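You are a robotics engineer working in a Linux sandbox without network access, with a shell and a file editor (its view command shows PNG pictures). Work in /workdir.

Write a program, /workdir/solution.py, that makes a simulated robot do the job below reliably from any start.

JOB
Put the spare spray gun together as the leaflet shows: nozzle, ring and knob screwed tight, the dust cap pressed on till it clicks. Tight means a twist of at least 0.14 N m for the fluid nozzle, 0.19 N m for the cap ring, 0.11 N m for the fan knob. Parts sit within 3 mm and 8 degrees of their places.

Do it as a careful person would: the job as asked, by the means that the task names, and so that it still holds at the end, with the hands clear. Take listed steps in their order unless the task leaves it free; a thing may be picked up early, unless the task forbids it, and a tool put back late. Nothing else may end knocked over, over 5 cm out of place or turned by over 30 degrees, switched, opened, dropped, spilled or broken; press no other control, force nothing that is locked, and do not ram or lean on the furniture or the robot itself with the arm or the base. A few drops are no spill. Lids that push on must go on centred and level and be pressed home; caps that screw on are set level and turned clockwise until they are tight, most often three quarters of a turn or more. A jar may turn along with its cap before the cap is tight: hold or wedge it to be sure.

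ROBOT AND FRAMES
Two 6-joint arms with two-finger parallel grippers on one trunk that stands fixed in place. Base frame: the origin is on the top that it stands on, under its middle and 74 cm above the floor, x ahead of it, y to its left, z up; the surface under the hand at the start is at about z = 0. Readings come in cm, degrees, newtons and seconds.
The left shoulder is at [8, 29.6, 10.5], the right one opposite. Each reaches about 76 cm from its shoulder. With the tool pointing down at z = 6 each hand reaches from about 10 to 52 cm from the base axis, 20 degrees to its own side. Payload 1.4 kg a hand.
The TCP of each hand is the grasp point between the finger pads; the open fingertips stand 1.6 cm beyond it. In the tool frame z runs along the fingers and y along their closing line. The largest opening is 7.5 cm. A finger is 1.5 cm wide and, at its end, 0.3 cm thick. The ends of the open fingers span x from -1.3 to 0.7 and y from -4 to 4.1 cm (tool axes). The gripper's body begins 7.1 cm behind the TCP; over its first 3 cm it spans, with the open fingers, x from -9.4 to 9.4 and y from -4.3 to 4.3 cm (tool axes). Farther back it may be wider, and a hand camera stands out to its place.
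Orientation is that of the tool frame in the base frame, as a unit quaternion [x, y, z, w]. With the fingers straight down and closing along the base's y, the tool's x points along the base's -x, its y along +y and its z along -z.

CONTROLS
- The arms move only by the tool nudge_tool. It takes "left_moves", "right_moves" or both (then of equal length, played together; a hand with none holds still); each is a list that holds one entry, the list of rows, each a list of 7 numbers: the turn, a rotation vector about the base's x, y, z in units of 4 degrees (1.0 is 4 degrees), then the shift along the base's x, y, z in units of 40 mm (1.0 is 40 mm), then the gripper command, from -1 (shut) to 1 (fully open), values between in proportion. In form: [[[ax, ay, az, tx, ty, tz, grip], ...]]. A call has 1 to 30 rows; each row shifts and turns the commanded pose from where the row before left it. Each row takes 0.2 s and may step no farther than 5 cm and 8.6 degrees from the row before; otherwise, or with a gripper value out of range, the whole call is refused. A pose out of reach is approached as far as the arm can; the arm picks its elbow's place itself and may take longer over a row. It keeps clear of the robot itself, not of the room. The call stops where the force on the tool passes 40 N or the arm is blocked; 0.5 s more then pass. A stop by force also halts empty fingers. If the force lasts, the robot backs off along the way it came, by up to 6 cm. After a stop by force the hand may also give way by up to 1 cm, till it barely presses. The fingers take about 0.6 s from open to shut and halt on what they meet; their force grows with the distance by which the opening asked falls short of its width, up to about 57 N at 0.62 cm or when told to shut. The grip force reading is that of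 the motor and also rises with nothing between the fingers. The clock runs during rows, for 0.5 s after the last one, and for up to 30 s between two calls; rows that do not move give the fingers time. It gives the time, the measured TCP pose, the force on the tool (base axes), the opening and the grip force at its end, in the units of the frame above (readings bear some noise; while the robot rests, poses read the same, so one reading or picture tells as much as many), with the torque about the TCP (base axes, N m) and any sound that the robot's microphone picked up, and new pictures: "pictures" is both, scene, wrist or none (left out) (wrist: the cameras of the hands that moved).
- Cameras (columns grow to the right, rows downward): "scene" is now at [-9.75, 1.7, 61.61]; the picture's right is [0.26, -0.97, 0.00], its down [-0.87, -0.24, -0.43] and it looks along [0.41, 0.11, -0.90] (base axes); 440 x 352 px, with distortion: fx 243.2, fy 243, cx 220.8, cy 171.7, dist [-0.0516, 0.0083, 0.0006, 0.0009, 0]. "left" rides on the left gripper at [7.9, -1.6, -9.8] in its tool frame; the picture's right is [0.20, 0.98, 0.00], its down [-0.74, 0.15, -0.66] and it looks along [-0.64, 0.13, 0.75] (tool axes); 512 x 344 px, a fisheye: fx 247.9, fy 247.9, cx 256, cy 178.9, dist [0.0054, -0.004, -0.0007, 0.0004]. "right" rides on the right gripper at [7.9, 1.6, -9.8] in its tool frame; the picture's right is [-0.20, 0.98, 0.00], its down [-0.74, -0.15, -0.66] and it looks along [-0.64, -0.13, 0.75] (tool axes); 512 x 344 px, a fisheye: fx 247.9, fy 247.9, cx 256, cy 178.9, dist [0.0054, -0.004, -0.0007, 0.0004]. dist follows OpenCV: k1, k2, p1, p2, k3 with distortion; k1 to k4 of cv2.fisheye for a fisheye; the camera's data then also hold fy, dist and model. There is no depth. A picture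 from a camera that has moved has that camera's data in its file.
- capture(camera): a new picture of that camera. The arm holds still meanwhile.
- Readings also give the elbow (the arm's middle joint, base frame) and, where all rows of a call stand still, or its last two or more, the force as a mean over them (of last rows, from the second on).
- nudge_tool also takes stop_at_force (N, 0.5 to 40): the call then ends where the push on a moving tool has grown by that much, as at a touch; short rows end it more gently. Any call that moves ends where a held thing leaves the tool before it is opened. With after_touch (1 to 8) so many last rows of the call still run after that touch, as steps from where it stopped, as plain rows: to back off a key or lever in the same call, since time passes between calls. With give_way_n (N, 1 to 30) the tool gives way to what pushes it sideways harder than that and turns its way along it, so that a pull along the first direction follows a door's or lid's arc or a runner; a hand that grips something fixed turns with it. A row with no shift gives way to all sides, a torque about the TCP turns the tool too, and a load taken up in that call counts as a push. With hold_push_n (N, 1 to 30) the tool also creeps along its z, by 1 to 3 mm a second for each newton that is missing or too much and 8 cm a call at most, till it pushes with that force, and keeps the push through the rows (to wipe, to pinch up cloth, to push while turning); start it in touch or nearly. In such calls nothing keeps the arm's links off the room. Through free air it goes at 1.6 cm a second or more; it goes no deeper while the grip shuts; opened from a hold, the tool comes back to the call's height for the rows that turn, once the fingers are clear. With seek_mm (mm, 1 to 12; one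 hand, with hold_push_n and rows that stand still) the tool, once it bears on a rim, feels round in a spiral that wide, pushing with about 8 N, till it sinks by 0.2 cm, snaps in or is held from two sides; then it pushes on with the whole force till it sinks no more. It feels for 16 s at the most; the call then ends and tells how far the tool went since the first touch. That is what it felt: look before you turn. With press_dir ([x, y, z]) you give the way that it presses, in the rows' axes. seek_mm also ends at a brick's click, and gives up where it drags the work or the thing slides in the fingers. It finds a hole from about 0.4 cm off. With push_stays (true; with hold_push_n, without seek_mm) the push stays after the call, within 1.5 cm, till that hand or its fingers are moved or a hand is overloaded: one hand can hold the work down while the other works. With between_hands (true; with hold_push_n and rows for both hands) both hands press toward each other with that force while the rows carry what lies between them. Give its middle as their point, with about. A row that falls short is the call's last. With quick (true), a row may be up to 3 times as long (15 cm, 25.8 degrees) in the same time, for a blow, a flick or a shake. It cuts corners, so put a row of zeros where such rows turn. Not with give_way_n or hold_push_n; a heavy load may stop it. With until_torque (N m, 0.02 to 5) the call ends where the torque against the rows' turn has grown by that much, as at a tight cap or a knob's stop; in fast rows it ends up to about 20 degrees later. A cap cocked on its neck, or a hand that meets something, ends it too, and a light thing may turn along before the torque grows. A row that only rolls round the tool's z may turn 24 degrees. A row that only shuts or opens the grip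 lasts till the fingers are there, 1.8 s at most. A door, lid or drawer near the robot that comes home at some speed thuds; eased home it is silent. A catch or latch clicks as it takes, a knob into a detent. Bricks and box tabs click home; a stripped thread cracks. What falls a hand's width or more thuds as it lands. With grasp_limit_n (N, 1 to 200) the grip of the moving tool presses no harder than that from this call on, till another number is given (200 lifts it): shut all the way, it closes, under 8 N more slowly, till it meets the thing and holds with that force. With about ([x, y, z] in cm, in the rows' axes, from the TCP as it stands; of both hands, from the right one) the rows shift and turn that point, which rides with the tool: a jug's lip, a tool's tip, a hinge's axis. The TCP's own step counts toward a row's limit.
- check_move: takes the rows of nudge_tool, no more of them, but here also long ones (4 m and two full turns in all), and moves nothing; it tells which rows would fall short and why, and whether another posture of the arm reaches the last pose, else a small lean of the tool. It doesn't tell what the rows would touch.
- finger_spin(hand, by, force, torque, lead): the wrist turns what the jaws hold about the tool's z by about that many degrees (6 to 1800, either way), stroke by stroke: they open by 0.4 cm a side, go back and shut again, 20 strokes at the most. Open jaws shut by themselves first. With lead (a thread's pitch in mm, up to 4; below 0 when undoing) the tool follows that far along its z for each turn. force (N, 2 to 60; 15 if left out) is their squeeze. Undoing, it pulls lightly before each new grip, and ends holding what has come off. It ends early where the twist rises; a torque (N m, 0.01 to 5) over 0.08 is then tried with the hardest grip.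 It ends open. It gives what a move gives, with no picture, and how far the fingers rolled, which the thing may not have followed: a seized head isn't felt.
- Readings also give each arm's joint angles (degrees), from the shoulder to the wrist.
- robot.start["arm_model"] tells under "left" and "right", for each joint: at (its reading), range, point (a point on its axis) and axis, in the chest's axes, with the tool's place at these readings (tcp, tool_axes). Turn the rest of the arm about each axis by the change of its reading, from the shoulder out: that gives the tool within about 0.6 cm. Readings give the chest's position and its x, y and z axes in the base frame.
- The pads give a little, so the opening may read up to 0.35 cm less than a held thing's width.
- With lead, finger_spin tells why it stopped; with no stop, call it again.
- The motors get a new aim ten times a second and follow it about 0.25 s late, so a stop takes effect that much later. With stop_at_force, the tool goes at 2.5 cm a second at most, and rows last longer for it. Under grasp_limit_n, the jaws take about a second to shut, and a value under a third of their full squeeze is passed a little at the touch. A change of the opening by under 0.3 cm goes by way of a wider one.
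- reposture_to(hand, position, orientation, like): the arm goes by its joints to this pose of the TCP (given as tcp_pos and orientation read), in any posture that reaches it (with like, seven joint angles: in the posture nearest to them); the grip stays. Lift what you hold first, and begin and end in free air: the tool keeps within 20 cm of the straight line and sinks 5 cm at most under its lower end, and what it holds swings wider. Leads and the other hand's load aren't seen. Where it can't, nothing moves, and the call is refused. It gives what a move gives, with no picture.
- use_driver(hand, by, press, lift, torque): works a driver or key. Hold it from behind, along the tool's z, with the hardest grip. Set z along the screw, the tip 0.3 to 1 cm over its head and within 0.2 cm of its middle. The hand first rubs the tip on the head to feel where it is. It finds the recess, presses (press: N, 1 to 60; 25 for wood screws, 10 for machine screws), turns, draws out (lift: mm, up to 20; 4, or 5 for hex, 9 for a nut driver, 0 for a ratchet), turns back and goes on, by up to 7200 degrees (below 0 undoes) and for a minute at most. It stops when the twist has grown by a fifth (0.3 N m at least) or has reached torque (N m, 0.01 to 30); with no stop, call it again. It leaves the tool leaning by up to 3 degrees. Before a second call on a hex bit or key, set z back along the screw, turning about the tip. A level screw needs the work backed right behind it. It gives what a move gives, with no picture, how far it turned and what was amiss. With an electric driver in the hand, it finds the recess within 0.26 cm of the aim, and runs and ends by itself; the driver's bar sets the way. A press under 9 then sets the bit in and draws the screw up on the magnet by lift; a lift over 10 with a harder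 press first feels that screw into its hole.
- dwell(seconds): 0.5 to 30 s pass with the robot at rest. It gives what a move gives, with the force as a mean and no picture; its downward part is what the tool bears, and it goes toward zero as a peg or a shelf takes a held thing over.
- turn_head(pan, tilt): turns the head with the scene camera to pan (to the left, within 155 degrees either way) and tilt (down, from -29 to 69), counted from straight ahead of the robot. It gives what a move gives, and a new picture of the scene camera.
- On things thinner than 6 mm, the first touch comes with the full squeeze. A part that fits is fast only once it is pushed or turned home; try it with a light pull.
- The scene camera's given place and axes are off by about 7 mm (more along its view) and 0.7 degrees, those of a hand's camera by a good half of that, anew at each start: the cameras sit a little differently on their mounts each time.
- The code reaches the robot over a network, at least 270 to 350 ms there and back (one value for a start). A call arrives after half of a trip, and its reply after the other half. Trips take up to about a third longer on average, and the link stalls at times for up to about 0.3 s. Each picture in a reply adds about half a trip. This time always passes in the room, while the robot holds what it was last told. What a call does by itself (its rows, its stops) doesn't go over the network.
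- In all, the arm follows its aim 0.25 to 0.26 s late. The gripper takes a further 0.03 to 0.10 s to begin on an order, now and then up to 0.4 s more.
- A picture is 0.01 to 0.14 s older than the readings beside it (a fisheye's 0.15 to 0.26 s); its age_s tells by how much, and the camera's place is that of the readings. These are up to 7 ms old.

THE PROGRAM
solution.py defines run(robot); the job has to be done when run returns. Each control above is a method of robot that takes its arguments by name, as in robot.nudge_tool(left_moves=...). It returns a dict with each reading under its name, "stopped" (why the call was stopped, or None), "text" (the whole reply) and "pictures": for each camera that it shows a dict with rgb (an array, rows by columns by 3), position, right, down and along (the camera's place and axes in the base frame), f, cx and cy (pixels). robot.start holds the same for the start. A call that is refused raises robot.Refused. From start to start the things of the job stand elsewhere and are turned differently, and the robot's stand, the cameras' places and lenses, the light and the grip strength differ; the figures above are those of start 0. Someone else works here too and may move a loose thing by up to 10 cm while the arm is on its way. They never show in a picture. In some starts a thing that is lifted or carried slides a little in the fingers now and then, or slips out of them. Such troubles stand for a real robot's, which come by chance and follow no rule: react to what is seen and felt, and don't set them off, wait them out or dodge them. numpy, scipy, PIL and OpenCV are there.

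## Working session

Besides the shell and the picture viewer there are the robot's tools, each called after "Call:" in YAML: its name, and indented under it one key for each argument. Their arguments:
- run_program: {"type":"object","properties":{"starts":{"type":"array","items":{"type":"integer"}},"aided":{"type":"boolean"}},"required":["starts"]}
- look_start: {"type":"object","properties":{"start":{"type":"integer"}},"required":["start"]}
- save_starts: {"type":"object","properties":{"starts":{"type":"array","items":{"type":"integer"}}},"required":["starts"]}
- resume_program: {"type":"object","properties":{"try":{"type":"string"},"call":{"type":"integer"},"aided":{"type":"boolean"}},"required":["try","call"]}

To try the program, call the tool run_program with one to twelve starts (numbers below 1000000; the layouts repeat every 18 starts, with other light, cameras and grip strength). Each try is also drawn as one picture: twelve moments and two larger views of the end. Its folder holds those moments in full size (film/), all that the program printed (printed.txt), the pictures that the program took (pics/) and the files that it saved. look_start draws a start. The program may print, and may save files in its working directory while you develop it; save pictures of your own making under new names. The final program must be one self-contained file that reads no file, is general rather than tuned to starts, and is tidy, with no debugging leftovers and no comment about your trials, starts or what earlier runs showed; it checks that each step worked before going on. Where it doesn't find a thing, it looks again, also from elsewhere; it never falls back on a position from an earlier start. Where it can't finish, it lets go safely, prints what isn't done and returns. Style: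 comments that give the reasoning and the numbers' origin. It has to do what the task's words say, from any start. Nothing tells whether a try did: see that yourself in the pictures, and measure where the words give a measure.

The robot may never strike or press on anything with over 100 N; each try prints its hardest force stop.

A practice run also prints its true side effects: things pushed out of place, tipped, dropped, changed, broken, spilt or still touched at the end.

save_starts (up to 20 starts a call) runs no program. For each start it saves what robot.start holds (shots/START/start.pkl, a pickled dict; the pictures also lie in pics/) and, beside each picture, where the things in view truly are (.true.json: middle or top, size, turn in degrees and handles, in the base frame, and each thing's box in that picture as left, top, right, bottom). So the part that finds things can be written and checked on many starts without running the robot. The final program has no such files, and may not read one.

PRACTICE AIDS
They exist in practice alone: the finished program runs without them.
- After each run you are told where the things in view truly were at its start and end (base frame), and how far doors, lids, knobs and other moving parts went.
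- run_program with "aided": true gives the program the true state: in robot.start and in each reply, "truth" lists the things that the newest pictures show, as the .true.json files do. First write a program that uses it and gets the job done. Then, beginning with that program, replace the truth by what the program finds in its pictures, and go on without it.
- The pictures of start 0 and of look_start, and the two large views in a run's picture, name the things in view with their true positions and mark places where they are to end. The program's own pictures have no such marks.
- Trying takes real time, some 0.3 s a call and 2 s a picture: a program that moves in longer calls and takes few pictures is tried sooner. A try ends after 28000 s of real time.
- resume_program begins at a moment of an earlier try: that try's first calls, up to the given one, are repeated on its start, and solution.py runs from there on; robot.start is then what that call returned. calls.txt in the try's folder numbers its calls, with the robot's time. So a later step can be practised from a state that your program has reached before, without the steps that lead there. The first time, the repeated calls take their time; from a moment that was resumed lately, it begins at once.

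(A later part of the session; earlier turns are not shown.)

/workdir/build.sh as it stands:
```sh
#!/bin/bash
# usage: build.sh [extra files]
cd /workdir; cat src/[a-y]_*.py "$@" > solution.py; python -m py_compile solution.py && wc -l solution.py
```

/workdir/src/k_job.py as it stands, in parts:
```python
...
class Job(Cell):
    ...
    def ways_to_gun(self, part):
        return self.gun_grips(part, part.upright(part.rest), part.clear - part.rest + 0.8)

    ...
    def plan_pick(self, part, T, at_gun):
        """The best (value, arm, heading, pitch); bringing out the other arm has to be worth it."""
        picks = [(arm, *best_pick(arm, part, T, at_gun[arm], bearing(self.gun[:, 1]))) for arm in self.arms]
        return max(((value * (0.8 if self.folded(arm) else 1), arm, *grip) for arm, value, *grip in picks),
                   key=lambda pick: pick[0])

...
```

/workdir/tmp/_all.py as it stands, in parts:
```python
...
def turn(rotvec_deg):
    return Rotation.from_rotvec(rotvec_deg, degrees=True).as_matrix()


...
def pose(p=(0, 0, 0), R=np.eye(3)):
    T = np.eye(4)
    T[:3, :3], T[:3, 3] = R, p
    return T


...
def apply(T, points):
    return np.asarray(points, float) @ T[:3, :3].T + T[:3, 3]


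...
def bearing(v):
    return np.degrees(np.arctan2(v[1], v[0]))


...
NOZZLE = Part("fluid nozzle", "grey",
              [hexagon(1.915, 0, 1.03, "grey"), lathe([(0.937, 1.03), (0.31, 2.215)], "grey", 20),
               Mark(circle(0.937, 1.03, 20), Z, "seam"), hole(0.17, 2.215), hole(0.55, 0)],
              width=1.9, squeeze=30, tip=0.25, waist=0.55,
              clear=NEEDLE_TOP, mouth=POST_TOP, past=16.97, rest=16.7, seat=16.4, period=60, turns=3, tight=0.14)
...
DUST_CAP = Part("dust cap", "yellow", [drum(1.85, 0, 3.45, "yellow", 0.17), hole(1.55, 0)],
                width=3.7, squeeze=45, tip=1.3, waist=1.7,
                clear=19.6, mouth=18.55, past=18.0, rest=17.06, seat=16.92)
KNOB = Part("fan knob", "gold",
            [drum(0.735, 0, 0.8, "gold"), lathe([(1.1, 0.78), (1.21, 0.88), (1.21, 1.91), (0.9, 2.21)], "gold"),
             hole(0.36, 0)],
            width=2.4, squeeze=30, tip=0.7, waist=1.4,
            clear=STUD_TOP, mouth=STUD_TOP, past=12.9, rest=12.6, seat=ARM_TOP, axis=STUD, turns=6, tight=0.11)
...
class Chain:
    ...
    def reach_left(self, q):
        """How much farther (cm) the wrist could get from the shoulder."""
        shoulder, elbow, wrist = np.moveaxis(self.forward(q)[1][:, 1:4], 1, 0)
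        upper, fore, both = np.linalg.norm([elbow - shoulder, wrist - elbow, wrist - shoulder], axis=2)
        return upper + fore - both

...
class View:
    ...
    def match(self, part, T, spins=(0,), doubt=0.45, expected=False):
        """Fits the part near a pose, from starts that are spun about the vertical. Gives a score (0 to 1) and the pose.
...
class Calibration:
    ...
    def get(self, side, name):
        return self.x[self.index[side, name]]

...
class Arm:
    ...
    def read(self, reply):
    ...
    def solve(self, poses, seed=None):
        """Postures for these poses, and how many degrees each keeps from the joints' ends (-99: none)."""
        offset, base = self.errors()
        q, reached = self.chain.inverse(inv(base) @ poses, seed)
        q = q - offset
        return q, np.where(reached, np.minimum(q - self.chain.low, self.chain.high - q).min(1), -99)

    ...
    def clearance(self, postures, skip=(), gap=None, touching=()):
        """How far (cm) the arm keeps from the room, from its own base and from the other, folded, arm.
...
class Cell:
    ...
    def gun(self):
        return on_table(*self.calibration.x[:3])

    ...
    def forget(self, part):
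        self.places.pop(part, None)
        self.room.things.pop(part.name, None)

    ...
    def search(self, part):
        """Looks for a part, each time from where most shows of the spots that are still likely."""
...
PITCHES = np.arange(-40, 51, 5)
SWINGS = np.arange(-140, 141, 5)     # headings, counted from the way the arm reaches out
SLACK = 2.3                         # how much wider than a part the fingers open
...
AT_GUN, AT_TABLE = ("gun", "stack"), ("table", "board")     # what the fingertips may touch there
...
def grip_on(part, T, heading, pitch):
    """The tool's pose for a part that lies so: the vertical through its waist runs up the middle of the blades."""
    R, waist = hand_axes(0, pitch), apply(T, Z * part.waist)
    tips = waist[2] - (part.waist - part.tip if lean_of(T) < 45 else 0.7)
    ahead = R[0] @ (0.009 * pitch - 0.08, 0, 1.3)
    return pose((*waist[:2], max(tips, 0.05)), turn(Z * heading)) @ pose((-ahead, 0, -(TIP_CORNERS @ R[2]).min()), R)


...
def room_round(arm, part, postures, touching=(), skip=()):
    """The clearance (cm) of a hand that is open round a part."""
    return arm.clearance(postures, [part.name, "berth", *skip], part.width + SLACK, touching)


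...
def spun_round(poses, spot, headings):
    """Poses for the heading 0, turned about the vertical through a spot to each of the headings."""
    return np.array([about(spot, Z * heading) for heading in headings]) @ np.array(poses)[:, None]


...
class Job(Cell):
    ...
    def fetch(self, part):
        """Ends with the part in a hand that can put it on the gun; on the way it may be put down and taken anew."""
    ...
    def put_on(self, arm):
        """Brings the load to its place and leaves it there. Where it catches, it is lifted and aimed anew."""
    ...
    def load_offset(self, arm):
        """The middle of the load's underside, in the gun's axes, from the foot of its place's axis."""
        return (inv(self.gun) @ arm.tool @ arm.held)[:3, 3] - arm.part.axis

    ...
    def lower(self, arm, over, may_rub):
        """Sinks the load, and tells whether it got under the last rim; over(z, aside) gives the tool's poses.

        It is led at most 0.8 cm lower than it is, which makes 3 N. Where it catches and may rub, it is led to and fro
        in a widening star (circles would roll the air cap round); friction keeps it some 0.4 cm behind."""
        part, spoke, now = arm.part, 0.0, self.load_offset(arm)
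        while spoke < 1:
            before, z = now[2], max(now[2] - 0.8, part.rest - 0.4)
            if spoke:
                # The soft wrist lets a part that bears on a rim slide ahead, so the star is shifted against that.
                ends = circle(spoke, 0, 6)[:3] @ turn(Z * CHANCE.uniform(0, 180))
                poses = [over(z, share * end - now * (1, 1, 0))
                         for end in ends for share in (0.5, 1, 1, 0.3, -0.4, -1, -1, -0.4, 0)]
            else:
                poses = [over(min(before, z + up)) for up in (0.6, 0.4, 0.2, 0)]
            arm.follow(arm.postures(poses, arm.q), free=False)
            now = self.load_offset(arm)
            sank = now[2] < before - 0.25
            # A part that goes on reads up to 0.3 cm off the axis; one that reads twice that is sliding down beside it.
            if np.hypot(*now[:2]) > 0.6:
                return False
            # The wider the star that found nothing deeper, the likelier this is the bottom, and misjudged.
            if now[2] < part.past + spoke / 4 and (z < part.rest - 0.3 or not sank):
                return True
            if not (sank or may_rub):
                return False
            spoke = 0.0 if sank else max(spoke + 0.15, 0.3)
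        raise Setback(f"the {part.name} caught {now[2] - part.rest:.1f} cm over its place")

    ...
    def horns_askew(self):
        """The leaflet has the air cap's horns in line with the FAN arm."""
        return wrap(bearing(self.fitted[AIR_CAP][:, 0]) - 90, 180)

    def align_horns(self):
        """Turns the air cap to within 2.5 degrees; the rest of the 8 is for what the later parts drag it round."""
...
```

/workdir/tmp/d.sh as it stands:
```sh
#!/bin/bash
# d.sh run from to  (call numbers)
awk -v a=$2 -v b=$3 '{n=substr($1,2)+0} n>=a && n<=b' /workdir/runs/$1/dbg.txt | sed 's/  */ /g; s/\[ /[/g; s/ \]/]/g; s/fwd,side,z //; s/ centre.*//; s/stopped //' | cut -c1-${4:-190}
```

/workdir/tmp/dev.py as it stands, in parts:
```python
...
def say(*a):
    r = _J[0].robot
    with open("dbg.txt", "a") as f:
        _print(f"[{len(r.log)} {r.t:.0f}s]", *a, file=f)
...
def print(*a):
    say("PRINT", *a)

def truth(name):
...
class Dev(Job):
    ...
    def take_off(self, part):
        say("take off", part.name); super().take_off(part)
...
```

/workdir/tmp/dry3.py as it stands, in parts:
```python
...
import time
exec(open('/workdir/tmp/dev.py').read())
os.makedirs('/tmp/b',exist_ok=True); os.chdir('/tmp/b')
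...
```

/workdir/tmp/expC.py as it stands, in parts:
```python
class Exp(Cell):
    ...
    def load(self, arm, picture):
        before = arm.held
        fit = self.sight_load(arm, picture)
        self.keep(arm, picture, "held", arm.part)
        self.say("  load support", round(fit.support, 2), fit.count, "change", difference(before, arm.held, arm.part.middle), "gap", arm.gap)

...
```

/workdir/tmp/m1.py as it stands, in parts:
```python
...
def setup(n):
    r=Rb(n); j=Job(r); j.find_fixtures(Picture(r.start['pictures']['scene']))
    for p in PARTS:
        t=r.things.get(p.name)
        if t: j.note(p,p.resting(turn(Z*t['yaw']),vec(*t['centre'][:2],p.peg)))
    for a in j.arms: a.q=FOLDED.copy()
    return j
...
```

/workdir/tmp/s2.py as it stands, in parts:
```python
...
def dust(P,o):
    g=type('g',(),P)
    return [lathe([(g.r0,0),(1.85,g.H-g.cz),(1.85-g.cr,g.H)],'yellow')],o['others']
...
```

```bash
cd /workdir; python tmp/sum.py 044; grep "horns\|sounds\|regrip dust\|regrip air\|sits dust" runs/044_start134/dbg.txt | tail -14 | cut -c1-170; bash tmp/d.sh 044_start134 285 325 150 | grep "from\|sink\|star\|load"
```

```text
044_start130 horns 1.0 @ 409 snap@ ['294'] z [15.6, 16.2, 17.5, 17.8, 15.4, 18.6, 13.1] M [0.49, 0.7, 0.48] F 20 stars 0
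044_start131 horns 5.0 @ 465 snap@ ['347'] z [15.6, 16.2, 17.5, 17.8, 15.4, 18.6, 13.1] M [0.48, 0.56, 0.39] F 19 stars 0
      [221 453s] put down cap ring
044_start132 horns -3.0 @ 437 snap@ ['321'] z [15.6, 16.2, 17.5, 17.8, 15.4, 18.6, 13.1] M [0.7, 0.8, 0.38] F 21 stars 0
      [195 423s]   gun False [-0. -0. -0.  0.  0. -0.]
044_start133 horns 1.0 @ 406 snap@ ['302'] z [15.6, 16.2, 17.5, 17.8, 15.4, 18.6, 13.1] M [0.44, 0.64, 0.38] F 17 stars 1
044_start134 horns 6.0 @ 419 snap@ ['315'] z [15.6, 16.2, 17.5, 17.8, 15.4, 18.6, 13.1] M [0.46, 0.62, 0.43] F 19 stars 2
044_start135 horns 2.0 @ 425 snap@ ['318'] z [15.6, 16.2, 17.5, 17.8, 15.4, 18.6, 13.1] M [0.42, 0.76, 0.52] F 19 stars 1
044_start136 horns -3.0 @ 467 snap@ ['290'] z [15.6, 16.2, 17.5, 17.8, 15.4, 18.6, 13.1] M [0.44, 0.7, 0.44] F 19 stars 0
      [292 662s] PRINT the fan knob is not where it was seen
044_start137 horns 3.0 @ 487 snap@ ['376'] z [15.6, 16.2, 17.5, 17.8, 15.4, 18.6, 13.1] M [0.43, 0.78, 0.4] F 20 stars 3
      [77 140s] PRINT the fluid nozzle is not where it was seen
      [326 704s] put down dust cap
044_start138 horns -2.0 @ 394 snap@ ['284'] z [15.6, 16.2, 17.5, 17.8, 15.4, 18.6, 13.1] M [0.5, 0.7, 0.38] F 20 stars 0
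044_start139 horns -3.0 @ 428 snap@ ['325'] z [15.6, 16.2, 17.5, 17.8, 15.4, 18.6, 13.1] M [0.55, 0.9, 0.54] F 19 stars 2
044_start140 horns -1.0 @ 440 snap@ ['339'] z [15.6, 16.2, 17.5, 17.8, 15.4, 18.6, 13.1] M [0.46, 0.66, 0.38] F 21 stars 0
044_start141 horns 2.0 @ 460 snap@ ['359'] z [15.6, 16.2, 17.5, 17.8, 15.4, 18.6, 13.1] M [0.44, 0.66, 0.41] F 19 stars 1
      [278 614s] PRINT the air cap has turned
      [280 618s] put down dust cap
[218 458s]   horns 6.1 gun y 91 TRUE [25.5, 4.0, 17.8] foot 16.0 yaw -82.0 tilt 0
[220 464s]   horns 7.1 gun y 91 TRUE [25.5, 4.0, 17.8] foot 16.0 yaw -82.0 tilt 0
[222 467s]   horns 8.3 gun y 91 TRUE [25.5, 4.0, 17.8] foot 16.0 yaw -82.0 tilt 0
[262 593s]   horns 7.7 gun y 91 TRUE [25.5, 4.0, 17.8] foot 16.0 yaw -82.0 tilt 0
[264 598s]   horns 6.9 gun y 91 TRUE [25.5, 4.0, 17.8] foot 16.0 yaw -82.0 tilt 0
[266 600s]   horns 6.7 gun y 91 TRUE [25.5, 4.0, 17.8] foot 16.0 yaw -82.0 tilt 0
[269 605s] regrip air cap right pitch -40 [123.  -1.] gap 2.93
[274 611s]   horns -1.4 gun y 91 TRUE [25.5, 4.0, 17.8] foot 16.0 yaw -91.0 tilt 0
[286 635s]   horns -1.0 gun y 91 TRUE [25.5, 4.0, 17.8] foot 16.0 yaw -91.0 tilt 0
[288 637s]   horns -0.8 gun y 91 TRUE [25.5, 4.0, 17.8] foot 16.0 yaw -91.0 tilt 0
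[293 643s]   horns -0.6 gun y 91 TRUE [25.5, 4.0, 17.8] foot 16.0 yaw -91.0 tilt 0
[302 656s]   sits dust cap [-0.   -0.04 18.73] foot 17.00 lean 1 yaw -64 TRUE [25.5, 4.0, 18.7] foot 17.0 yaw -59.0 tilt 0
[309 666s] regrip dust cap right pitch -40 [119.   5.] gap 3.6
[315 674s]   sounds ['snap'] TRUE [25.5, 4.0, 17.8] foot 16.0 yaw -84.0 tilt 0
[286 635s] load True change [0. 0.02 -0.01 -0.15 0. 0.] [0.18 0.13 21.53] lean [0.14 -0.01] yaw -64 F [-1.4 -2.3 -2.5] gap 3.6 TRUE [25.5, 4.3, 23.2] 
[288 637s] load True change [0. 0.01 -0.01 0.1 0.11 0.01] [0.03 -0.37 19.71] lean [0.22 0.01] yaw -65 F [0.4 3.5 1.9] gap 3.6 TRUE [25.9, 3.9, 21.4] f
[293 643s] load True change [-0. 0.01 -0.01 0.15 0.16 0.01] [0.02 -0.2 18.88] lean [-0.3 -0.22] yaw -65 F [1.8 1.8 2.8] gap 3.6 TRUE [25.7, 3.9, 20.5]
[294 645s] from [0.02 -0.05 18.88] lean [-0.3 -0.18] yaw -65 F [1.2 1.6 0.2] gap 3.6
[295 646s] sink [-0. -0.03 18.4] lean [-0.3 0.2] yaw -64 F [1.7 2.1 3.1] gap 3.6
[296 648s] sink [-0.05 -0.1 18.02] lean [-0.39 0.31] yaw -65 F [1.8 2.6 3.] gap 3.6
[297 650s] sink [-0.02 -0.06 17.53] lean [-0.28 0.18] yaw -65 F [1.1 1.2 1.6] gap 3.6
[298 652s] sink [-0.01 -0.03 17.04] lean [-0.21 0.15] yaw -64 F [1.3 0.9 2.3] gap 3.6
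```

```bash
cd /workdir; cat > tmp/yaw.py <<'E'
import sys,glob,pickle,re,numpy as np
for d in sorted(sum((glob.glob(f'/workdir/runs/{a}*') for a in sys.argv[1:]),[])):
    L=pickle.load(open(d+'/log.pkl','rb')); T=open(d+'/dbg.txt').read()
    gy=45 if int(d.split('start')[1])%18 in (3,10,17) else 0
    a=[int(x) for x in re.findall(r'\[(\d+) \d+s\] take dust',T)]
    if not a: continue
    ev={}
    for n,k in re.findall(r'\[(\d+) \d+s\] +(from|sink|star|sits dust|regrip dust|sounds|regrip air)',T): ev[int(n)]={'from':'F','sink':'.','star':'*','sits dust':'S','regrip dust':'G','sounds':'P','regrip air':'A'}[k]
    end=max([n for n,k in ev.items() if k=='P'],default=10**6)
    out='';last=None
    for i,(n,kw,r) in enumerate(L['calls']):
        if i+1<a[-1]: continue
        t=r.get('truth') or []; t=t['things'] if isinstance(t,dict) else t
        if i+1<=end: out+=ev.get(i+1,'')
        for x in t:
            if x['name']=='air cap':
                y=(x['yaw']-gy)%180-90
                if y!=last: out+=f' {y:+.0f}@{i+1} '
                last=y
    print(d.split('/')[-1],out)
E
python tmp/yaw.py 044 042
```

```text
042_start113  -2@268 F.. -3@297 F...SGP
042_start119  +1@287 F.. +3@311 ..SGP
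042_start124  -2@292 F...SGP
042_start125  +0@246 F...SGP
042_start126  +0@317 F...SGP
042_start127  -3@252 F...SGP
042_start128  +1@302  +0@330  -1@332 F.. -2@341 .SGP
042_start129  +1@287 F....SGP
042_start504  +2@274 F...SGP
042_start508  -1@245 F...SGP
042_start569  +0@312 F....SGP
042_start596  -2@253 F. -1@281 ...SG +0@293 P
044_start130  +1@251 F...SGP
044_start131  +2@305 F... +3@329 .SG +5@341 P
044_start132  -2@277 F.. -3@303 ..SGP
044_start133  +0@260 F. +1@282 ...SGP
044_start134  -1@274 F.. +0@296 . +2@297 . +6@298 SGP
044_start135  +2@277 F....SGP
044_start136  -2@254 F... -3@275 SGP
044_start137  +2@335 F.. +3@357 .SGP
044_start138  -1@243 F.. -2@266 ..SGP
044_start139  -2@280 F... -3@308 .SGP
044_start140  -1@279 F..F...SGP
044_start141  +1@302 F..F. +2@340 ...SGP
```

```bash
cd /workdir; grep -l "CYCLE" runs/*/dbg.txt | tr '\n' ' '; cat > tmp/yaw2.py <<'E'
import sys,glob,pickle,re,numpy as np
rows=[]
for d in sorted(glob.glob('/workdir/runs/*/dbg.txt')):
    n=int(d.split('/')[-2][:3])
    if n<int(sys.argv[1]) or n>int(sys.argv[2]): continue
    T=open(d).read()
    if 'take dust' not in T or 'TRUE' not in T: continue
    L=pickle.load(open(d[:-7]+'log.pkl','rb')); air=[];dust=[];a=b=None
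    for i,(nm,kw,r) in enumerate(L['calls']):
        t=r.get('truth') or []; t=t['things'] if isinstance(t,dict) else t
        for x in t:
            if x['name']=='air cap': a=x['yaw']
            if x['name']=='dust cap': b=x['yaw']
        air.append(a);dust.append(b)
    part=None;f=None;steps=[]
    for l in T.split('\n'):
        m=re.match(r'\[(\d+) \d+s\] +(.*)',l)
        if not m: continue
        c=int(m[1]); s=m[2]
        if s.startswith('take '): part=s
        if part and 'dust' in part:
            if s.startswith('from') and f is None: f=c; steps=[]
            if s.startswith(('sink','star','from')): steps.append((s[:2],c,float(re.search(r'\[(.*?)\]',s)[1].split()[2])))
            if s.startswith('sits dust') and f:
                w=lambda x:(x+180)%360-180
                rows.append((d.split('/')[-2],c,w(air[c-1]-air[f-1]),(dust[c-1]-air[f-1])%360,(dust[c-1]-air[c-1])%360,' '.join(f"{'*' if k=='st' else ''}{z:.1f}:{w(air[i-1]-air[f-1]):+.0f}" for k,i,z in steps))); f=None
print(len(rows),'|turn| counts',np.bincount([int(abs(r[2])) for r in rows]))
for r in rows:
    if abs(r[2])>=int(sys.argv[3]): print(*r)
E
python tmp/yaw2.py 23 44 2
```

```text
runs/029_start104/dbg.txt runs/029_start108/dbg.txt runs/029_start110/dbg.txt runs/029_start13/dbg.txt runs/029_start20/dbg.txt runs/029_start7/dbg.txt 66 |turn| counts [41 19  4  1  0  0  0  1]
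023_start11 313 2.0 96.0 94.0 20.0:+0 19.1:+0 18.1:+0 17.4:+1 17.1:+2
023_start34 270 2.0 275.0 273.0 20.0:+0 19.2:+0 18.5:+0 17.7:+1 17.1:+2 17.1:+2
029_start108 373 3.0 109.0 106.0 18.9:+0 18.4:+0 18.0:+1 17.2:+3 17.1:+3
029_start110 357 2.0 62.0 60.0 19.0:+0 18.5:+0 17.8:+1 17.1:+2 17.0:+2
042_start119 317 2.0 99.0 97.0 18.9:+0 18.4:+0 17.7:+2 17.1:+2 17.1:+2
044_start134 302 7.0 32.0 25.0 18.9:+0 18.4:+0 18.0:+1 17.5:+3 17.0:+7
```

```bash
cd /workdir; cp -r src tmp/src_v9; cat > tmp/e1.py <<'E'
import sys; sys.path.insert(0,'/workdir/tmp'); from ed import *
sub('k_', '''        part, spoke, now = arm.part, 0.0, self.load_offset(arm)
        while spoke < 1:
            before, z = now[2], max(now[2] - 0.8, part.rest - 0.4)
''', '''        part, spoke, now = arm.part, 0.0, self.load_offset(arm)
        # The dust cap slides down the last bit by itself: led by the hand, it would rub the air cap round.
        lowest = (part.past if part is DUST_CAP else part.rest) - 0.4
        while spoke < 1:
            before, z = now[2], max(now[2] - 0.8, lowest)
''')
sub('k_', '(z < part.rest - 0.3 or not sank)', '(z < lowest + 0.1 or not sank)')
E
python tmp/e1.py; cat > tmp/t_cap2.py <<'E'


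class Trial(Dev):
    def complete(self, part):
        if part is DUST_CAP:
            while self.cycles < 9:
                self.cycles += 1
                if part in self.fitted: self.take_off(part)
                say("take dust cap (cycle)")
                if abs(self.horns_askew()) > 3.4: self.align_horns()
                self.put_on(self.fetch(part))
                say("CYCLE", self.sounds, truth("air cap"))
                if self.clicked: break
        if part is not KNOB: super().complete(part)
    cycles = 0
E
./build.sh tmp/dev.py tmp/t_cap2.py
```

```text
2578 solution.py
```

Call:
run_program:
  starts: [134,131,108,110,119,11,34,141]
  aided: true

```text
start 134: the program ran to its end; ended at 1032 s after 541 calls; force stops 0; side effects: none; picture: runs/045_start134/film.png
truly, at the start (base frame, cm): air baffle middle [21.7, 29.1, 2.2], turned -71.0 degrees; nozzle seal middle [23.7, 23.2, 2.0], turned -71.0 degrees; air cap middle [38.1, 6.9, 1.8], turned 170.0 degrees; fluid nozzle middle [11.2, 12.0, 1.1], turned 57.0 degrees; cap ring middle [33.8, -15.4, 1.4], turned 92.0 degrees; dust cap middle [11.5, -3.8, 1.7], turned 8.0 degrees; fan knob middle [24.7, -13.9, 1.1], turned -108.0 degrees; peg board middle [22.7, 26.3, 1.2], turned -71.0 degrees; leaflet middle [56.7, 2.4, 13.3], turned -93.0 degrees; sealed lacquer tin middle [65.5, -49.0, 3.9], turned -130.0 degrees; painted swatch middle [66.5, 56.0, 0.9], turned -65.0 degrees
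truly, at the end (base frame, cm): air baffle middle [25.5, 4.1, 15.6], turned -34.0 degrees; air cap middle [25.5, 4.0, 17.8], turned -85.0 degrees; fluid nozzle middle [25.5, 4.0, 17.5], turned 125.0 degrees; cap ring middle [25.5, 4.0, 15.4], turned 126.0 degrees; dust cap middle [25.5, 4.0, 18.6], turned -75.0 degrees; fan knob middle [24.7, -13.9, 1.1], turned -108.0 degrees; peg board middle [22.7, 26.3, 1.2], turned -71.0 degrees
time 1032.2 calls 541

start 131: the program ran to its end; ended at 1049 s after 527 calls; force stops 0; side effects: none; picture: runs/045_start131/film.png
truly, at the start (base frame, cm): air baffle middle [20.1, 42.3, 2.2], turned -62.0 degrees; nozzle seal middle [23.0, 36.8, 2.0], turned -62.0 degrees; air cap middle [21.2, 9.9, 1.8], turned 95.0 degrees; fluid nozzle middle [34.0, 31.3, 1.1], turned 8.0 degrees; cap ring middle [31.7, 6.7, 1.4], turned -112.0 degrees; dust cap middle [55.2, -1.7, 1.7], turned -13.0 degrees; fan knob middle [18.7, 17.6, 1.1], turned 83.0 degrees; peg board middle [21.5, 39.7, 1.2], turned -62.0 degrees; leaflet middle [57.2, 27.8, 13.3], turned -76.0 degrees; sealed lacquer tin middle [70.5, -34.0, 3.9], turned -130.0 degrees
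truly, at the end (base frame, cm): cap ring middle [30.5, 19.0, 15.4], turned -151.0 degrees; dust cap middle [30.5, 19.0, 18.6], turned -27.0 degrees; fan knob middle [18.7, 17.6, 1.1], turned 83.0 degrees; peg board middle [21.5, 39.7, 1.2], turned -62.0 degrees; leaflet middle [57.2, 27.8, 13.3], turned -76.0 degrees
time 1049.2 calls 527

start 108: the program ran to its end; ended at 343 s after 148 calls; force stops 0; side effects: none; picture: runs/045_start108/film.png
truly, at the start (base frame, cm): air baffle middle [27.6, 42.6, 2.2], turned -83.0 degrees; nozzle seal middle [28.4, 36.5, 2.0], turned -83.0 degrees; air cap middle [13.0, 15.7, 1.8], turned -116.0 degrees; fluid nozzle middle [39.0, 17.0, 1.1], turned -32.0 degrees; cap ring middle [38.8, -16.4, 1.4], turned 117.0 degrees; dust cap middle [34.2, 3.5, 1.7], turned 67.0 degrees; fan knob middle [25.4, 5.2, 1.1], turned -107.0 degrees; leaflet middle [58.6, 31.2, 13.3], turned -83.0 degrees; peg board middle [28.0, 39.6, 1.2], turned -83.0 degrees; sealed lacquer tin middle [70.5, -34.0, 3.9], turned -130.0 degrees
truly, at the end (base frame, cm): air baffle middle [30.5, 19.0, 15.6], turned -170.0 degrees; nozzle seal middle [30.5, 18.9, 16.2], turned -136.0 degrees; air cap middle [13.0, 15.7, 1.8], turned -116.0 degrees; fluid nozzle middle [47.8, 19.2, 1.1], turned -41.0 degrees; cap ring middle [38.8, -16.4, 1.4], turned 117.0 degrees; dust cap middle [34.2, 3.5, 1.7], turned 67.0 degrees; fan knob middle [25.4, 5.2, 1.1], turned -107.0 degrees; peg board middle [27.9, 39.6, 1.2], turned -83.0 degrees; leaflet middle [58.6, 31.2, 13.3], turned -83.0 degrees
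time 343.1 calls 148

start 110: the program ran to its end; ended at 1046 s after 583 calls; force stops 0; side effects: none; picture: runs/045_start110/film.png
truly, at the start (base frame, cm): air baffle middle [26.6, 21.1, 2.2], turned -90.0 degrees; nozzle seal middle [26.6, 14.9, 2.0], turned -90.0 degrees; air cap middle [20.2, 6.2, 1.8], turned 96.0 degrees; fluid nozzle middle [40.3, 1.3, 1.1], turned 143.0 degrees; cap ring middle [35.7, -15.1, 1.4], turned -46.0 degrees; dust cap middle [42.0, -33.6, 1.7], turned 75.0 degrees; fan knob middle [40.2, 11.3, 1.1], turned -102.0 degrees; peg board middle [26.6, 18.1, 1.2], turned -90.0 degrees; leaflet middle [61.2, -6.1, 13.3], turned -104.0 degrees; sealed lacquer tin middle [70.5, -49.0, 3.9], turned -130.0 degrees; painted swatch middle [71.5, 56.0, 0.9], turned -65.0 degrees
truly, at the end (base frame, cm): air baffle middle [30.5, 4.0, 15.6], turned -114.0 degrees; air cap middle [30.5, 4.0, 17.8], turned 88.0 degrees; fluid nozzle middle [30.5, 4.0, 17.5], turned 21.0 degrees; cap ring middle [30.5, 4.0, 15.4], turned -47.0 degrees; dust cap middle [30.5, 4.0, 18.6], turned 150.0 degrees; fan knob middle [40.2, 11.3, 1.1], turned -102.0 degrees; peg board middle [26.6, 18.1, 1.2], turned -90.0 degrees
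time 1046.2 calls 583

start 119: the program ran to its end; ended at 1269 s after 694 calls; force stops 0; side effects: none; picture: runs/045_start119/film.png
truly, at the start (base frame, cm): air baffle middle [33.5, 18.1, 2.2], turned -83.0 degrees; nozzle seal middle [34.2, 12.0, 2.0], turned -83.0 degrees; air cap middle [14.7, 7.0, 1.8], turned -77.0 degrees; fluid nozzle middle [17.5, -5.9, 1.1], turned 20.0 degrees; cap ring middle [27.4, -21.5, 1.4], turned 104.0 degrees; fan knob middle [16.6, -23.2, 1.1], turned 137.0 degrees; peg board middle [33.9, 15.2, 1.2], turned -83.0 degrees; leaflet middle [56.5, 7.9, 13.3], turned -94.0 degrees; sealed lacquer tin middle [65.5, -49.0, 3.9], turned -130.0 degrees; painted swatch middle [66.5, 56.0, 0.9], turned -65.0 degrees
truly, at the end (base frame, cm): air baffle middle [25.5, 4.0, 15.6], turned -90.0 degrees; air cap middle [25.5, 4.0, 17.8], turned -86.0 degrees; cap ring middle [25.5, 4.0, 15.4], turned 175.0 degrees; dust cap middle [25.5, 4.0, 18.6], turned 49.0 degrees; fan knob middle [16.6, -23.2, 1.1], turned 137.0 degrees; peg board middle [33.9, 15.2, 1.2], turned -83.0 degrees; leaflet middle [56.5, 7.9, 13.3], turned -94.0 degrees
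time 1268.8 calls 694

start 11: the program ran to its end; ended at 1437 s after 800 calls; force stops 0; side effects: none; picture: runs/045_start11/film.png
truly, at the start (base frame, cm): air baffle middle [33.5, 18.1, 2.2], turned -83.0 degrees; nozzle seal middle [34.2, 12.0, 2.0], turned -83.0 degrees; air cap middle [14.7, 7.0, 1.8], turned -77.0 degrees; fluid nozzle middle [17.5, -5.9, 1.1], turned 20.0 degrees; cap ring middle [27.4, -21.5, 1.4], turned 104.0 degrees; fan knob middle [16.6, -23.2, 1.1], turned 137.0 degrees; peg board middle [33.9, 15.2, 1.2], turned -83.0 degrees; leaflet middle [56.5, 7.9, 13.3], turned -94.0 degrees; sealed lacquer tin middle [65.5, -49.0, 3.9], turned -130.0 degrees; painted swatch middle [66.5, 56.0, 0.9], turned -65.0 degrees
truly, at the end (base frame, cm): air baffle middle [25.5, 4.0, 15.6], turned -93.0 degrees; air cap middle [25.5, 4.0, 17.8], turned -88.0 degrees; fluid nozzle middle [25.5, 4.0, 17.5], turned -17.0 degrees; cap ring middle [25.5, 4.0, 15.4], turned -156.0 degrees; dust cap middle [25.5, 4.0, 18.6], turned 35.0 degrees; fan knob middle [16.6, -23.2, 1.1], turned 137.0 degrees; peg board middle [33.9, 15.2, 1.2], turned -83.0 degrees; leaflet middle [56.5, 7.9, 13.3], turned -94.0 degrees
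time 1436.4 calls 800

start 34: the program ran to its end; ended at 925 s after 478 calls; force stops 0; side effects: none; picture: runs/045_start34/film.png
truly, at the start (base frame, cm): air baffle middle [31.3, 46.8, 2.2], turned -89.0 degrees; nozzle seal middle [31.4, 40.6, 2.0], turned -89.0 degrees; air cap middle [25.3, 3.4, 1.8], turned 55.0 degrees; fluid nozzle middle [22.3, 30.3, 1.1], turned -130.0 degrees; cap ring middle [21.3, -15.4, 1.4], turned -179.0 degrees; dust cap middle [37.6, 9.6, 1.7], turned 38.0 degrees; fan knob middle [45.8, 6.6, 1.1], turned 12.0 degrees; peg board middle [31.4, 43.8, 1.2], turned -89.0 degrees; sealed lacquer tin middle [70.5, -34.0, 3.9], turned -130.0 degrees; leaflet middle [57.1, 31.9, 13.3], turned -93.0 degrees
truly, at the end (base frame, cm): cap ring middle [30.5, 19.0, 15.4], turned -137.0 degrees; dust cap middle [30.5, 19.0, 18.6], turned -8.0 degrees; fan knob middle [45.8, 6.6, 1.1], turned 12.0 degrees; peg board middle [31.4, 43.8, 1.2], turned -89.0 degrees; leaflet middle [57.1, 31.9, 13.3], turned -93.0 degrees
time 925.1 calls 478

start 141: the program ran to its end; ended at 973 s after 534 calls; force stops 0; side effects: none; picture: runs/045_start141/film.png
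truly, at the start (base frame, cm): air baffle middle [16.9, 21.7, 2.2], turned -66.0 degrees; air cap middle [27.3, -13.9, 1.8], turned -136.0 degrees; fluid nozzle middle [37.2, 34.5, 1.1], turned 14.0 degrees; cap ring middle [28.7, -26.6, 1.4], turned -143.0 degrees; dust cap middle [18.9, 3.1, 1.7], turned 70.0 degrees; fan knob middle [36.3, -12.6, 1.1], turned -99.0 degrees; peg board middle [18.1, 18.9, 1.2], turned -66.0 degrees; leaflet middle [56.6, -3.9, 13.3], turned -92.0 degrees; sealed lacquer tin middle [65.5, -49.0, 3.9], turned -130.0 degrees; painted swatch middle [66.5, 56.0, 0.9], turned -65.0 degrees
truly, at the end (base frame, cm): air baffle middle [25.6, 4.0, 15.6], turned 177.0 degrees; air cap middle [25.5, 4.0, 17.8], turned -86.0 degrees; fluid nozzle middle [25.5, 4.0, 17.5], turned -53.0 degrees; cap ring middle [25.5, 4.0, 15.4], turned -63.0 degrees; dust cap middle [25.5, 4.0, 18.6], turned 174.0 degrees; fan knob middle [36.3, -12.6, 1.1], turned -99.0 degrees; peg board middle [18.1, 18.9, 1.2], turned -67.0 degrees
time 973.0 calls 534
```

```bash
cd /workdir; python tmp/yaw2.py 45 45 2; grep -h "PRINT" runs/045_*/dbg.txt | grep -v "is on\|not done" | cut -d' ' -f4- | sort | uniq -c; grep -h "sits dust" runs/045_*/dbg.txt | sed 's/.*TRUE.*foot \([0-9.]*\) yaw.*tilt \(.*\)/\1 \2/' | sort | uniq -c;  bash tmp/d.sh 045_start108 62 150 150 | grep -v "gun True" | head -50
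```

```text
53 |turn| counts [29 16  5  1  2]
045_start11 444 4.0 107.0 103.0 19.0:+0 18.5:+0 18.5:+0 18.9:+0 18.5:+0 18.4:+0 18.9:+0 18.6:+0 18.5:+1 19.1:+1 18.6:+2 18.6:+2 *17.9:+4 17.8:+4
045_start110 500 -2.0 58.0 60.0 18.9:+0 18.5:+0 18.4:-1 19.0:-1 18.3:-1 17.6:-1
045_start119 658 2.0 137.0 135.0 18.9:+0 18.6:+0 18.5:+1 18.9:+1 18.5:+1 18.1:+1 17.9:+2
045_start131 394 2.0 245.0 243.0 18.8:+0 18.0:+1 17.6:+2
045_start134 299 2.0 34.0 32.0 19.0:+0 18.2:+0 17.5:+2
045_start134 442 3.0 8.0 5.0 18.9:+0 18.0:+1 17.5:+1
045_start141 382 4.0 241.0 237.0 19.0:+0 18.3:+0 17.6:+1
045_start34 275 2.0 269.0 267.0 19.0:+0 18.2:+0 17.6:+2
     11 the air cap has turned
      1 the air cap is not where it was seen
      1 the fluid nozzle is not where it was seen
     15 the fluid nozzle seems to lie where no hand can grip it
     53 17.0 0
[65 120s] sits nozzle seal [-0.02 -0.04 16.27] foot 16.07 lean 1 yaw -54 TRUE [30.5, 18.9, 16.2] foot 16.0 yaw -136.0 tilt 0
[65 120s] PRINT the nozzle seal is on
[65 120s] search fluid nozzle
[88 192s] calibrated right gun [31.62 19.34 0.19] {'r cap': ([14.0, 16.0], 0.89), ' ring': ([40.0, -16.0], 0.81), 't cap': ([36.0, 4.0], 0.89), ' knob
[90 201s] found [40.31 17.33 1.1] foot -0.01 lean 0 yaw 21 0.82 TRUE [39.0, 17.0, 1.1] foot 0.0 yaw -32.0 tilt 0
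[90 201s] examine fluid nozzle
[98 225s] lies [40.09 17.9 1.36] foot 0.25 lean 0 yaw 31 0.62 TRUE [39.0, 17.0, 1.1] foot 0.0 yaw -32.0 tilt 0
[98 225s] plan fluid nozzle 2.3e-05 left heading 61 pitch -30 [40.09 17.9 1.36] foot 0.25 lean 0 yaw 31
[99 240s] take fluid nozzle
[101 247s] look 0.00 [41.96 17.31 1.13] foot 0.02 lean 0 yaw 60 TRUE [47.8, 19.2, 1.1] foot 0.0 yaw -41.0 tilt 0
[101 247s] PRINT the fluid nozzle is not where it was seen
[102 250s] search fluid nozzle
[104 257s] found [48.76 19.79 1.05] foot -0.06 lean 0 yaw 22 0.81 TRUE [47.8, 19.2, 1.1] foot 0.0 yaw -41.0 tilt 0
[104 257s] plan fluid nozzle 0 left heading -153 pitch -40 [48.76 19.79 1.05] foot -0.06 lean 0 yaw 22
[104 257s] PRINT the fluid nozzle seems to lie where no hand can grip it
[105 260s] search fluid nozzle
[107 262s] found [48.73 19.76 1.09] foot -0.02 lean 0 yaw 21 0.82 TRUE [47.8, 19.2, 1.1] foot 0.0 yaw -41.0 tilt 0
[107 262s] plan fluid nozzle 0 left heading -153 pitch -40 [48.73 19.76 1.09] foot -0.02 lean 0 yaw 21
[107 262s] PRINT the fluid nozzle seems to lie where no hand can grip it
[108 266s] search fluid nozzle
[110 268s] found [48.7 19.74 1.08] foot -0.03 lean 0 yaw 22 0.81 TRUE [47.8, 19.2, 1.1] foot 0.0 yaw -41.0 tilt 0
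[110 268s] plan fluid nozzle 0 left heading -154 pitch -40 [48.7 19.74 1.08] foot -0.03 lean 0 yaw 22
[110 268s] PRINT the fluid nozzle seems to lie where no hand can grip it
[111 272s] search fluid nozzle
[113 273s] found [48.71 19.8 1.09] foot -0.02 lean 0 yaw 22 0.78 TRUE [47.8, 19.2, 1.1] foot 0.0 yaw -41.0 tilt 0
[113 273s] plan fluid nozzle 0 left heading -153 pitch -40 [48.71 19.8 1.09] foot -0.02 lean 0 yaw 22
[113 273s] PRINT the fluid nozzle seems to lie where no hand can grip it
[114 277s] search fluid nozzle
[116 279s] found [48.76 19.82 1.07] foot -0.03 lean 0 yaw 24 0.84 TRUE [47.8, 19.2, 1.1] foot 0.0 yaw -41.0 tilt 0
[116 279s] plan fluid nozzle 0 left heading -153 pitch -40 [48.76 19.82 1.07] foot -0.03 lean 0 yaw 24
[116 279s] PRINT the fluid nozzle seems to lie where no hand can grip it
[117 283s] search fluid nozzle
[119 285s] found [48.73 19.79 1.06] foot -0.04 lean 0 yaw 20 0.81 TRUE [47.8, 19.2, 1.1] foot 0.0 yaw -41.0 tilt 0
[119 285s] plan fluid nozzle 0 left heading -153 pitch -40 [48.73 19.79 1.06] foot -0.04 lean 0 yaw 20
[119 285s] PRINT the fluid nozzle seems to lie where no hand can grip it
[120 288s] search fluid nozzle
[122 290s] found [48.74 19.79 1.05] foot -0.06 lean 0 yaw 17 0.82 TRUE [47.8, 19.2, 1.1] foot 0.0 yaw -41.0 tilt 0
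[122 290s] plan fluid nozzle 0 left heading -153 pitch -40 [48.74 19.79 1.05] foot -0.06 lean 0 yaw 17
[122 290s] PRINT the fluid nozzle seems to lie where no hand can grip it
[123 294s] search fluid nozzle
[125 296s] found [48.79 19.82 1.09] foot -0.02 lean 0 yaw 24 0.84 TRUE [47.8, 19.2, 1.1] foot 0.0 yaw -41.0 tilt 0
[125 296s] plan fluid nozzle 0 left heading -153 pitch -40 [48.79 19.82 1.09] foot -0.02 lean 0 yaw 24
[125 296s] PRINT the fluid nozzle seems to lie where no hand can grip it
[126 300s] search fluid nozzle
[128 302s] found [48.73 19.79 1.07] foot -0.03 lean 0 yaw 17 0.79 TRUE [47.8, 19.2, 1.1] foot 0.0 yaw -41.0 tilt 0
[128 302s] plan fluid nozzle 0 left heading -153 pitch -40 [48.73 19.79 1.07] foot -0.03 lean 0 yaw 17
[128 302s] PRINT the fluid nozzle seems to lie where no hand can grip it
[129 305s] search fluid nozzle
[131 307s] found [48.75 19.76 1.07] foot -0.04 lean 0 yaw 21 0.84 TRUE [47.8, 19.2, 1.1] foot 0.0 yaw -41.0 tilt 0
[131 307s] plan fluid nozzle 0 left heading -153 pitch -40 [48.75 19.76 1.07] foot -0.04 lean 0 yaw 21
```

```bash
cd /workdir; cp tmp/src_v9/k_job.py src/k_job.py; sed -n '/^LEAFLET/,$p' src/c_shapes.py | head -30; grep -n "BOOTH_ROOM\|GUN_ROOM" -A3 src/c_shapes.py | head -20; cd tmp; cat > m2.py <<'E'
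sys_argv=__import__('sys').argv; sys_argv[1:]=['0']
from m1 import *
j=setup(0); p=NOZZLE; j.forget(p); print('gun',j.gun[:3,3],'leaflet',j.leaflet[:3,3],bearing(j.leaflet[:,0]))
for spot in ((47.8,19.2),(48.75,19.8),(39,17),(40.1,17.9)):
  T=pose((*spot,0),turn(Z*21))
  print(spot,'plan',j.plan_pick(p,T,j.ways_to_gun(p))[::2])
  for arm in j.arms:
    s=apply(T,Z*p.waist); H=bearing(s-arm.chain.base)+SWINGS
    P=spun_round([grip_on(p,T,0,k) for k in PITCHES],s,H).reshape(-1,4,4)
    M=[]
    for lift in (0,4):
        q,room=arm.solve(pose(lift*Z)@P)
        M.append([room-1.5,room_round(arm,p,q,AT_TABLE)-.3,arm.chain.reach_left(q)-2])
    M=np.min(M,0); ok=(M[0]>0)&(M[2]>0)
    idx=np.argsort(-np.where(ok,M[1],-99))[:5]
    print('  ',arm.side,[(int(PITCHES[i//len(H)]),round(H[i%len(H)]),round(float(M[1][i]),1)) for i in idx if ok[i]])
    if ok.any():
        i=idx[0]; q,_=arm.solve(P[i]); print('     ',{n:round(float(arm.clearance(q,[k for k in j.room.things if k!=n]+['table'],p.width+SLACK)[0]),1) for n in ('gun','booth','leaflet','berth','stand')})
E
python m2.py
```

```text
LEAFLET = Solid([(x, y, z) for x in (-21, 21) for y, z in ((-9.65, 0), (5.5, 26.5), (6, 26.5), (9.65, 0))], "paper")
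LEAFLET_ROOM = [box((-21, 21), (0, 30.6), (-0.4, 0), pose((0, -9.65, 0), turn(X * 60))),
                box((-21, 21), (-1, 9.7), (0, 14))]
# It is light, and placed by the head's camera only, to about 2 cm; so the arms give it a wider berth where they can.
LEAFLET_BERTH = [box((-23, 23), (0, 32.6), (-2.4, 1.5), pose((0, -9.65, 0), turn(X * 60))),
                 box((-23, 23), (-1, 11.7), (0, 16))]
LEAFLET_PRINT = (
    ".+.+++.++..+.+++.++..++.++................",
    ".+++.+++++.+++++++...+++++................",
    ".+.......#....+#+#.....+.#....+++#....+#+.",
    ".+.......+...+++++...+...+...+++++...++#+.",
    "...+#+....................................",
    "...###++..................................",
    "...###++...+##......+.......#+......##....",
    "..+####.....+.......+.......+.......#+....",
    ".+######...+++.....+##......++......++....",
    "...++++...++#+++...+##+....+##+....+#++...",
    ".........++++++++.+++++++.+++++....++++++.",
    ".#....##+#....##+#....##+........+++.+++..",
    ".+...++++....+++.+...+.+...+#+............",
    ".................+.........+##............",
    "...+#+......++...+..+......###+#+######+..",
    "...###+....+##...#..#+.....###+#+#####+#+.",
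    "...+##......#+...++.+.....+####..######+..",
    "...+##+....+##...+++++...+######..........",
    "..+#+++++..+##+..+++++....+++##...........",
    "+++++++++.++++++++++.+++++++++++++++++++++",
)
67:GUN_ROOM = [box((-4.5, 4.5), (-6, 6), (0, 1)), box((-3.5, 3.5), (-3.5, 3.5), (0, 4.8)), pillar(2.2, (4, 8)),
68-            box((-2.7, 4.4), (-2.7, 2.7), (7.8, 13.2)), box((-1.5, 1.5), (-8.1, 0), (9.2, ARM_TOP)),
69-            pillar(0.35, (ARM_TOP, STUD_TOP), STUD), pillar(1.9, (13, HEAD_TOP)), pillar(0.5, (15, NEEDLE_TOP))]
70-# The gun's stand is fast to a bench with a wall behind it and one to its right, and other things in its far corners.
71:BOOTH_ROOM = [box((48, 90), (-90, 90), (0, 90)), box((-90, 90), (-90, -62), (0, 90)),
72-              box((33, 48), (-62, -46), (0, 9)), box((33, 48), (44, 62), (0, 4))]
73-
74-# The board that keeps the two washers, each on a peg.
gun [29.92 18.24  0.  ] leaflet [58.5 30.5  0. ] -84.0
(47.8, 19.2) plan (np.float64(5.01145896330669e-05), np.float64(50.999999999999986))
   left [(40, 26, 0.8), (35, 26, 0.7), (30, 26, 0.7), (25, 26, 0.7), (20, 26, 0.7)]
      {'gun': 1.3, 'booth': 21.9, 'leaflet': 1.1, 'berth': -0.4, 'stand': 9.8}
   right [(50, 70, -0.8), (50, 65, -0.8), (50, 50, -0.8), (50, 45, -0.8), (50, 55, -0.8)]
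      {'gun': 6.8, 'booth': 17.0, 'leaflet': 0.1, 'berth': -1.2, 'stand': 6.2}
(48.75, 19.8) plan (np.float64(0.0), np.float64(-153.43235358045777))
   left [(20, 17, 0.1), (40, 22, 0.0), (20, 12, -0.0), (35, 22, -0.0), (25, 17, -0.0)]
      {'gun': 0.8, 'booth': 21.1, 'leaflet': 0.4, 'berth': -1.1, 'stand': 9.3}
   right [(50, 59, -0.8), (50, 39, -0.8), (50, 44, -0.8), (50, 49, -0.8), (50, 54, -0.8)]
      {'gun': 4.7, 'booth': 17.3, 'leaflet': -0.5, 'berth': -1.8, 'stand': 6.0}
(39, 17) plan (np.float64(0.00010407477031419014), np.float64(50.99999999999999))
   left [(-20, 48, 2.0), (-25, 53, 1.9), (-30, 58, 1.8), (-15, 48, 1.8), (-20, 53, 1.8)]
      {'gun': 2.3, 'booth': 18.9, 'leaflet': 2.6, 'berth': 1.1, 'stand': 9.1}
   right [(45, 105, 0.2), (45, 100, 0.0), (45, 95, -0.1), (40, 95, -0.2), (35, 85, -0.4)]
      {'gun': 0.5, 'booth': 16.9, 'leaflet': 7.8, 'berth': 6.3, 'stand': 6.6}
(40.1, 17.9) plan (np.float64(0.0020540577354504854), np.float64(51.0))
   left [(-15, 55, 2.5), (-20, 60, 2.4), (-10, 50, 2.2), (-15, 60, 2.2), (-10, 55, 2.2)]
      {'gun': 2.9, 'booth': 19.3, 'leaflet': 2.9, 'berth': 1.4, 'stand': 9.3}
   right [(45, 95, 0.5), (45, 100, 0.5), (40, 90, -0.1), (45, 90, -0.3), (35, 65, -0.7)]
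      {'gun': 1.2, 'booth': 16.8, 'leaflet': 7.3, 'berth': 5.8, 'stand': 6.7}
```

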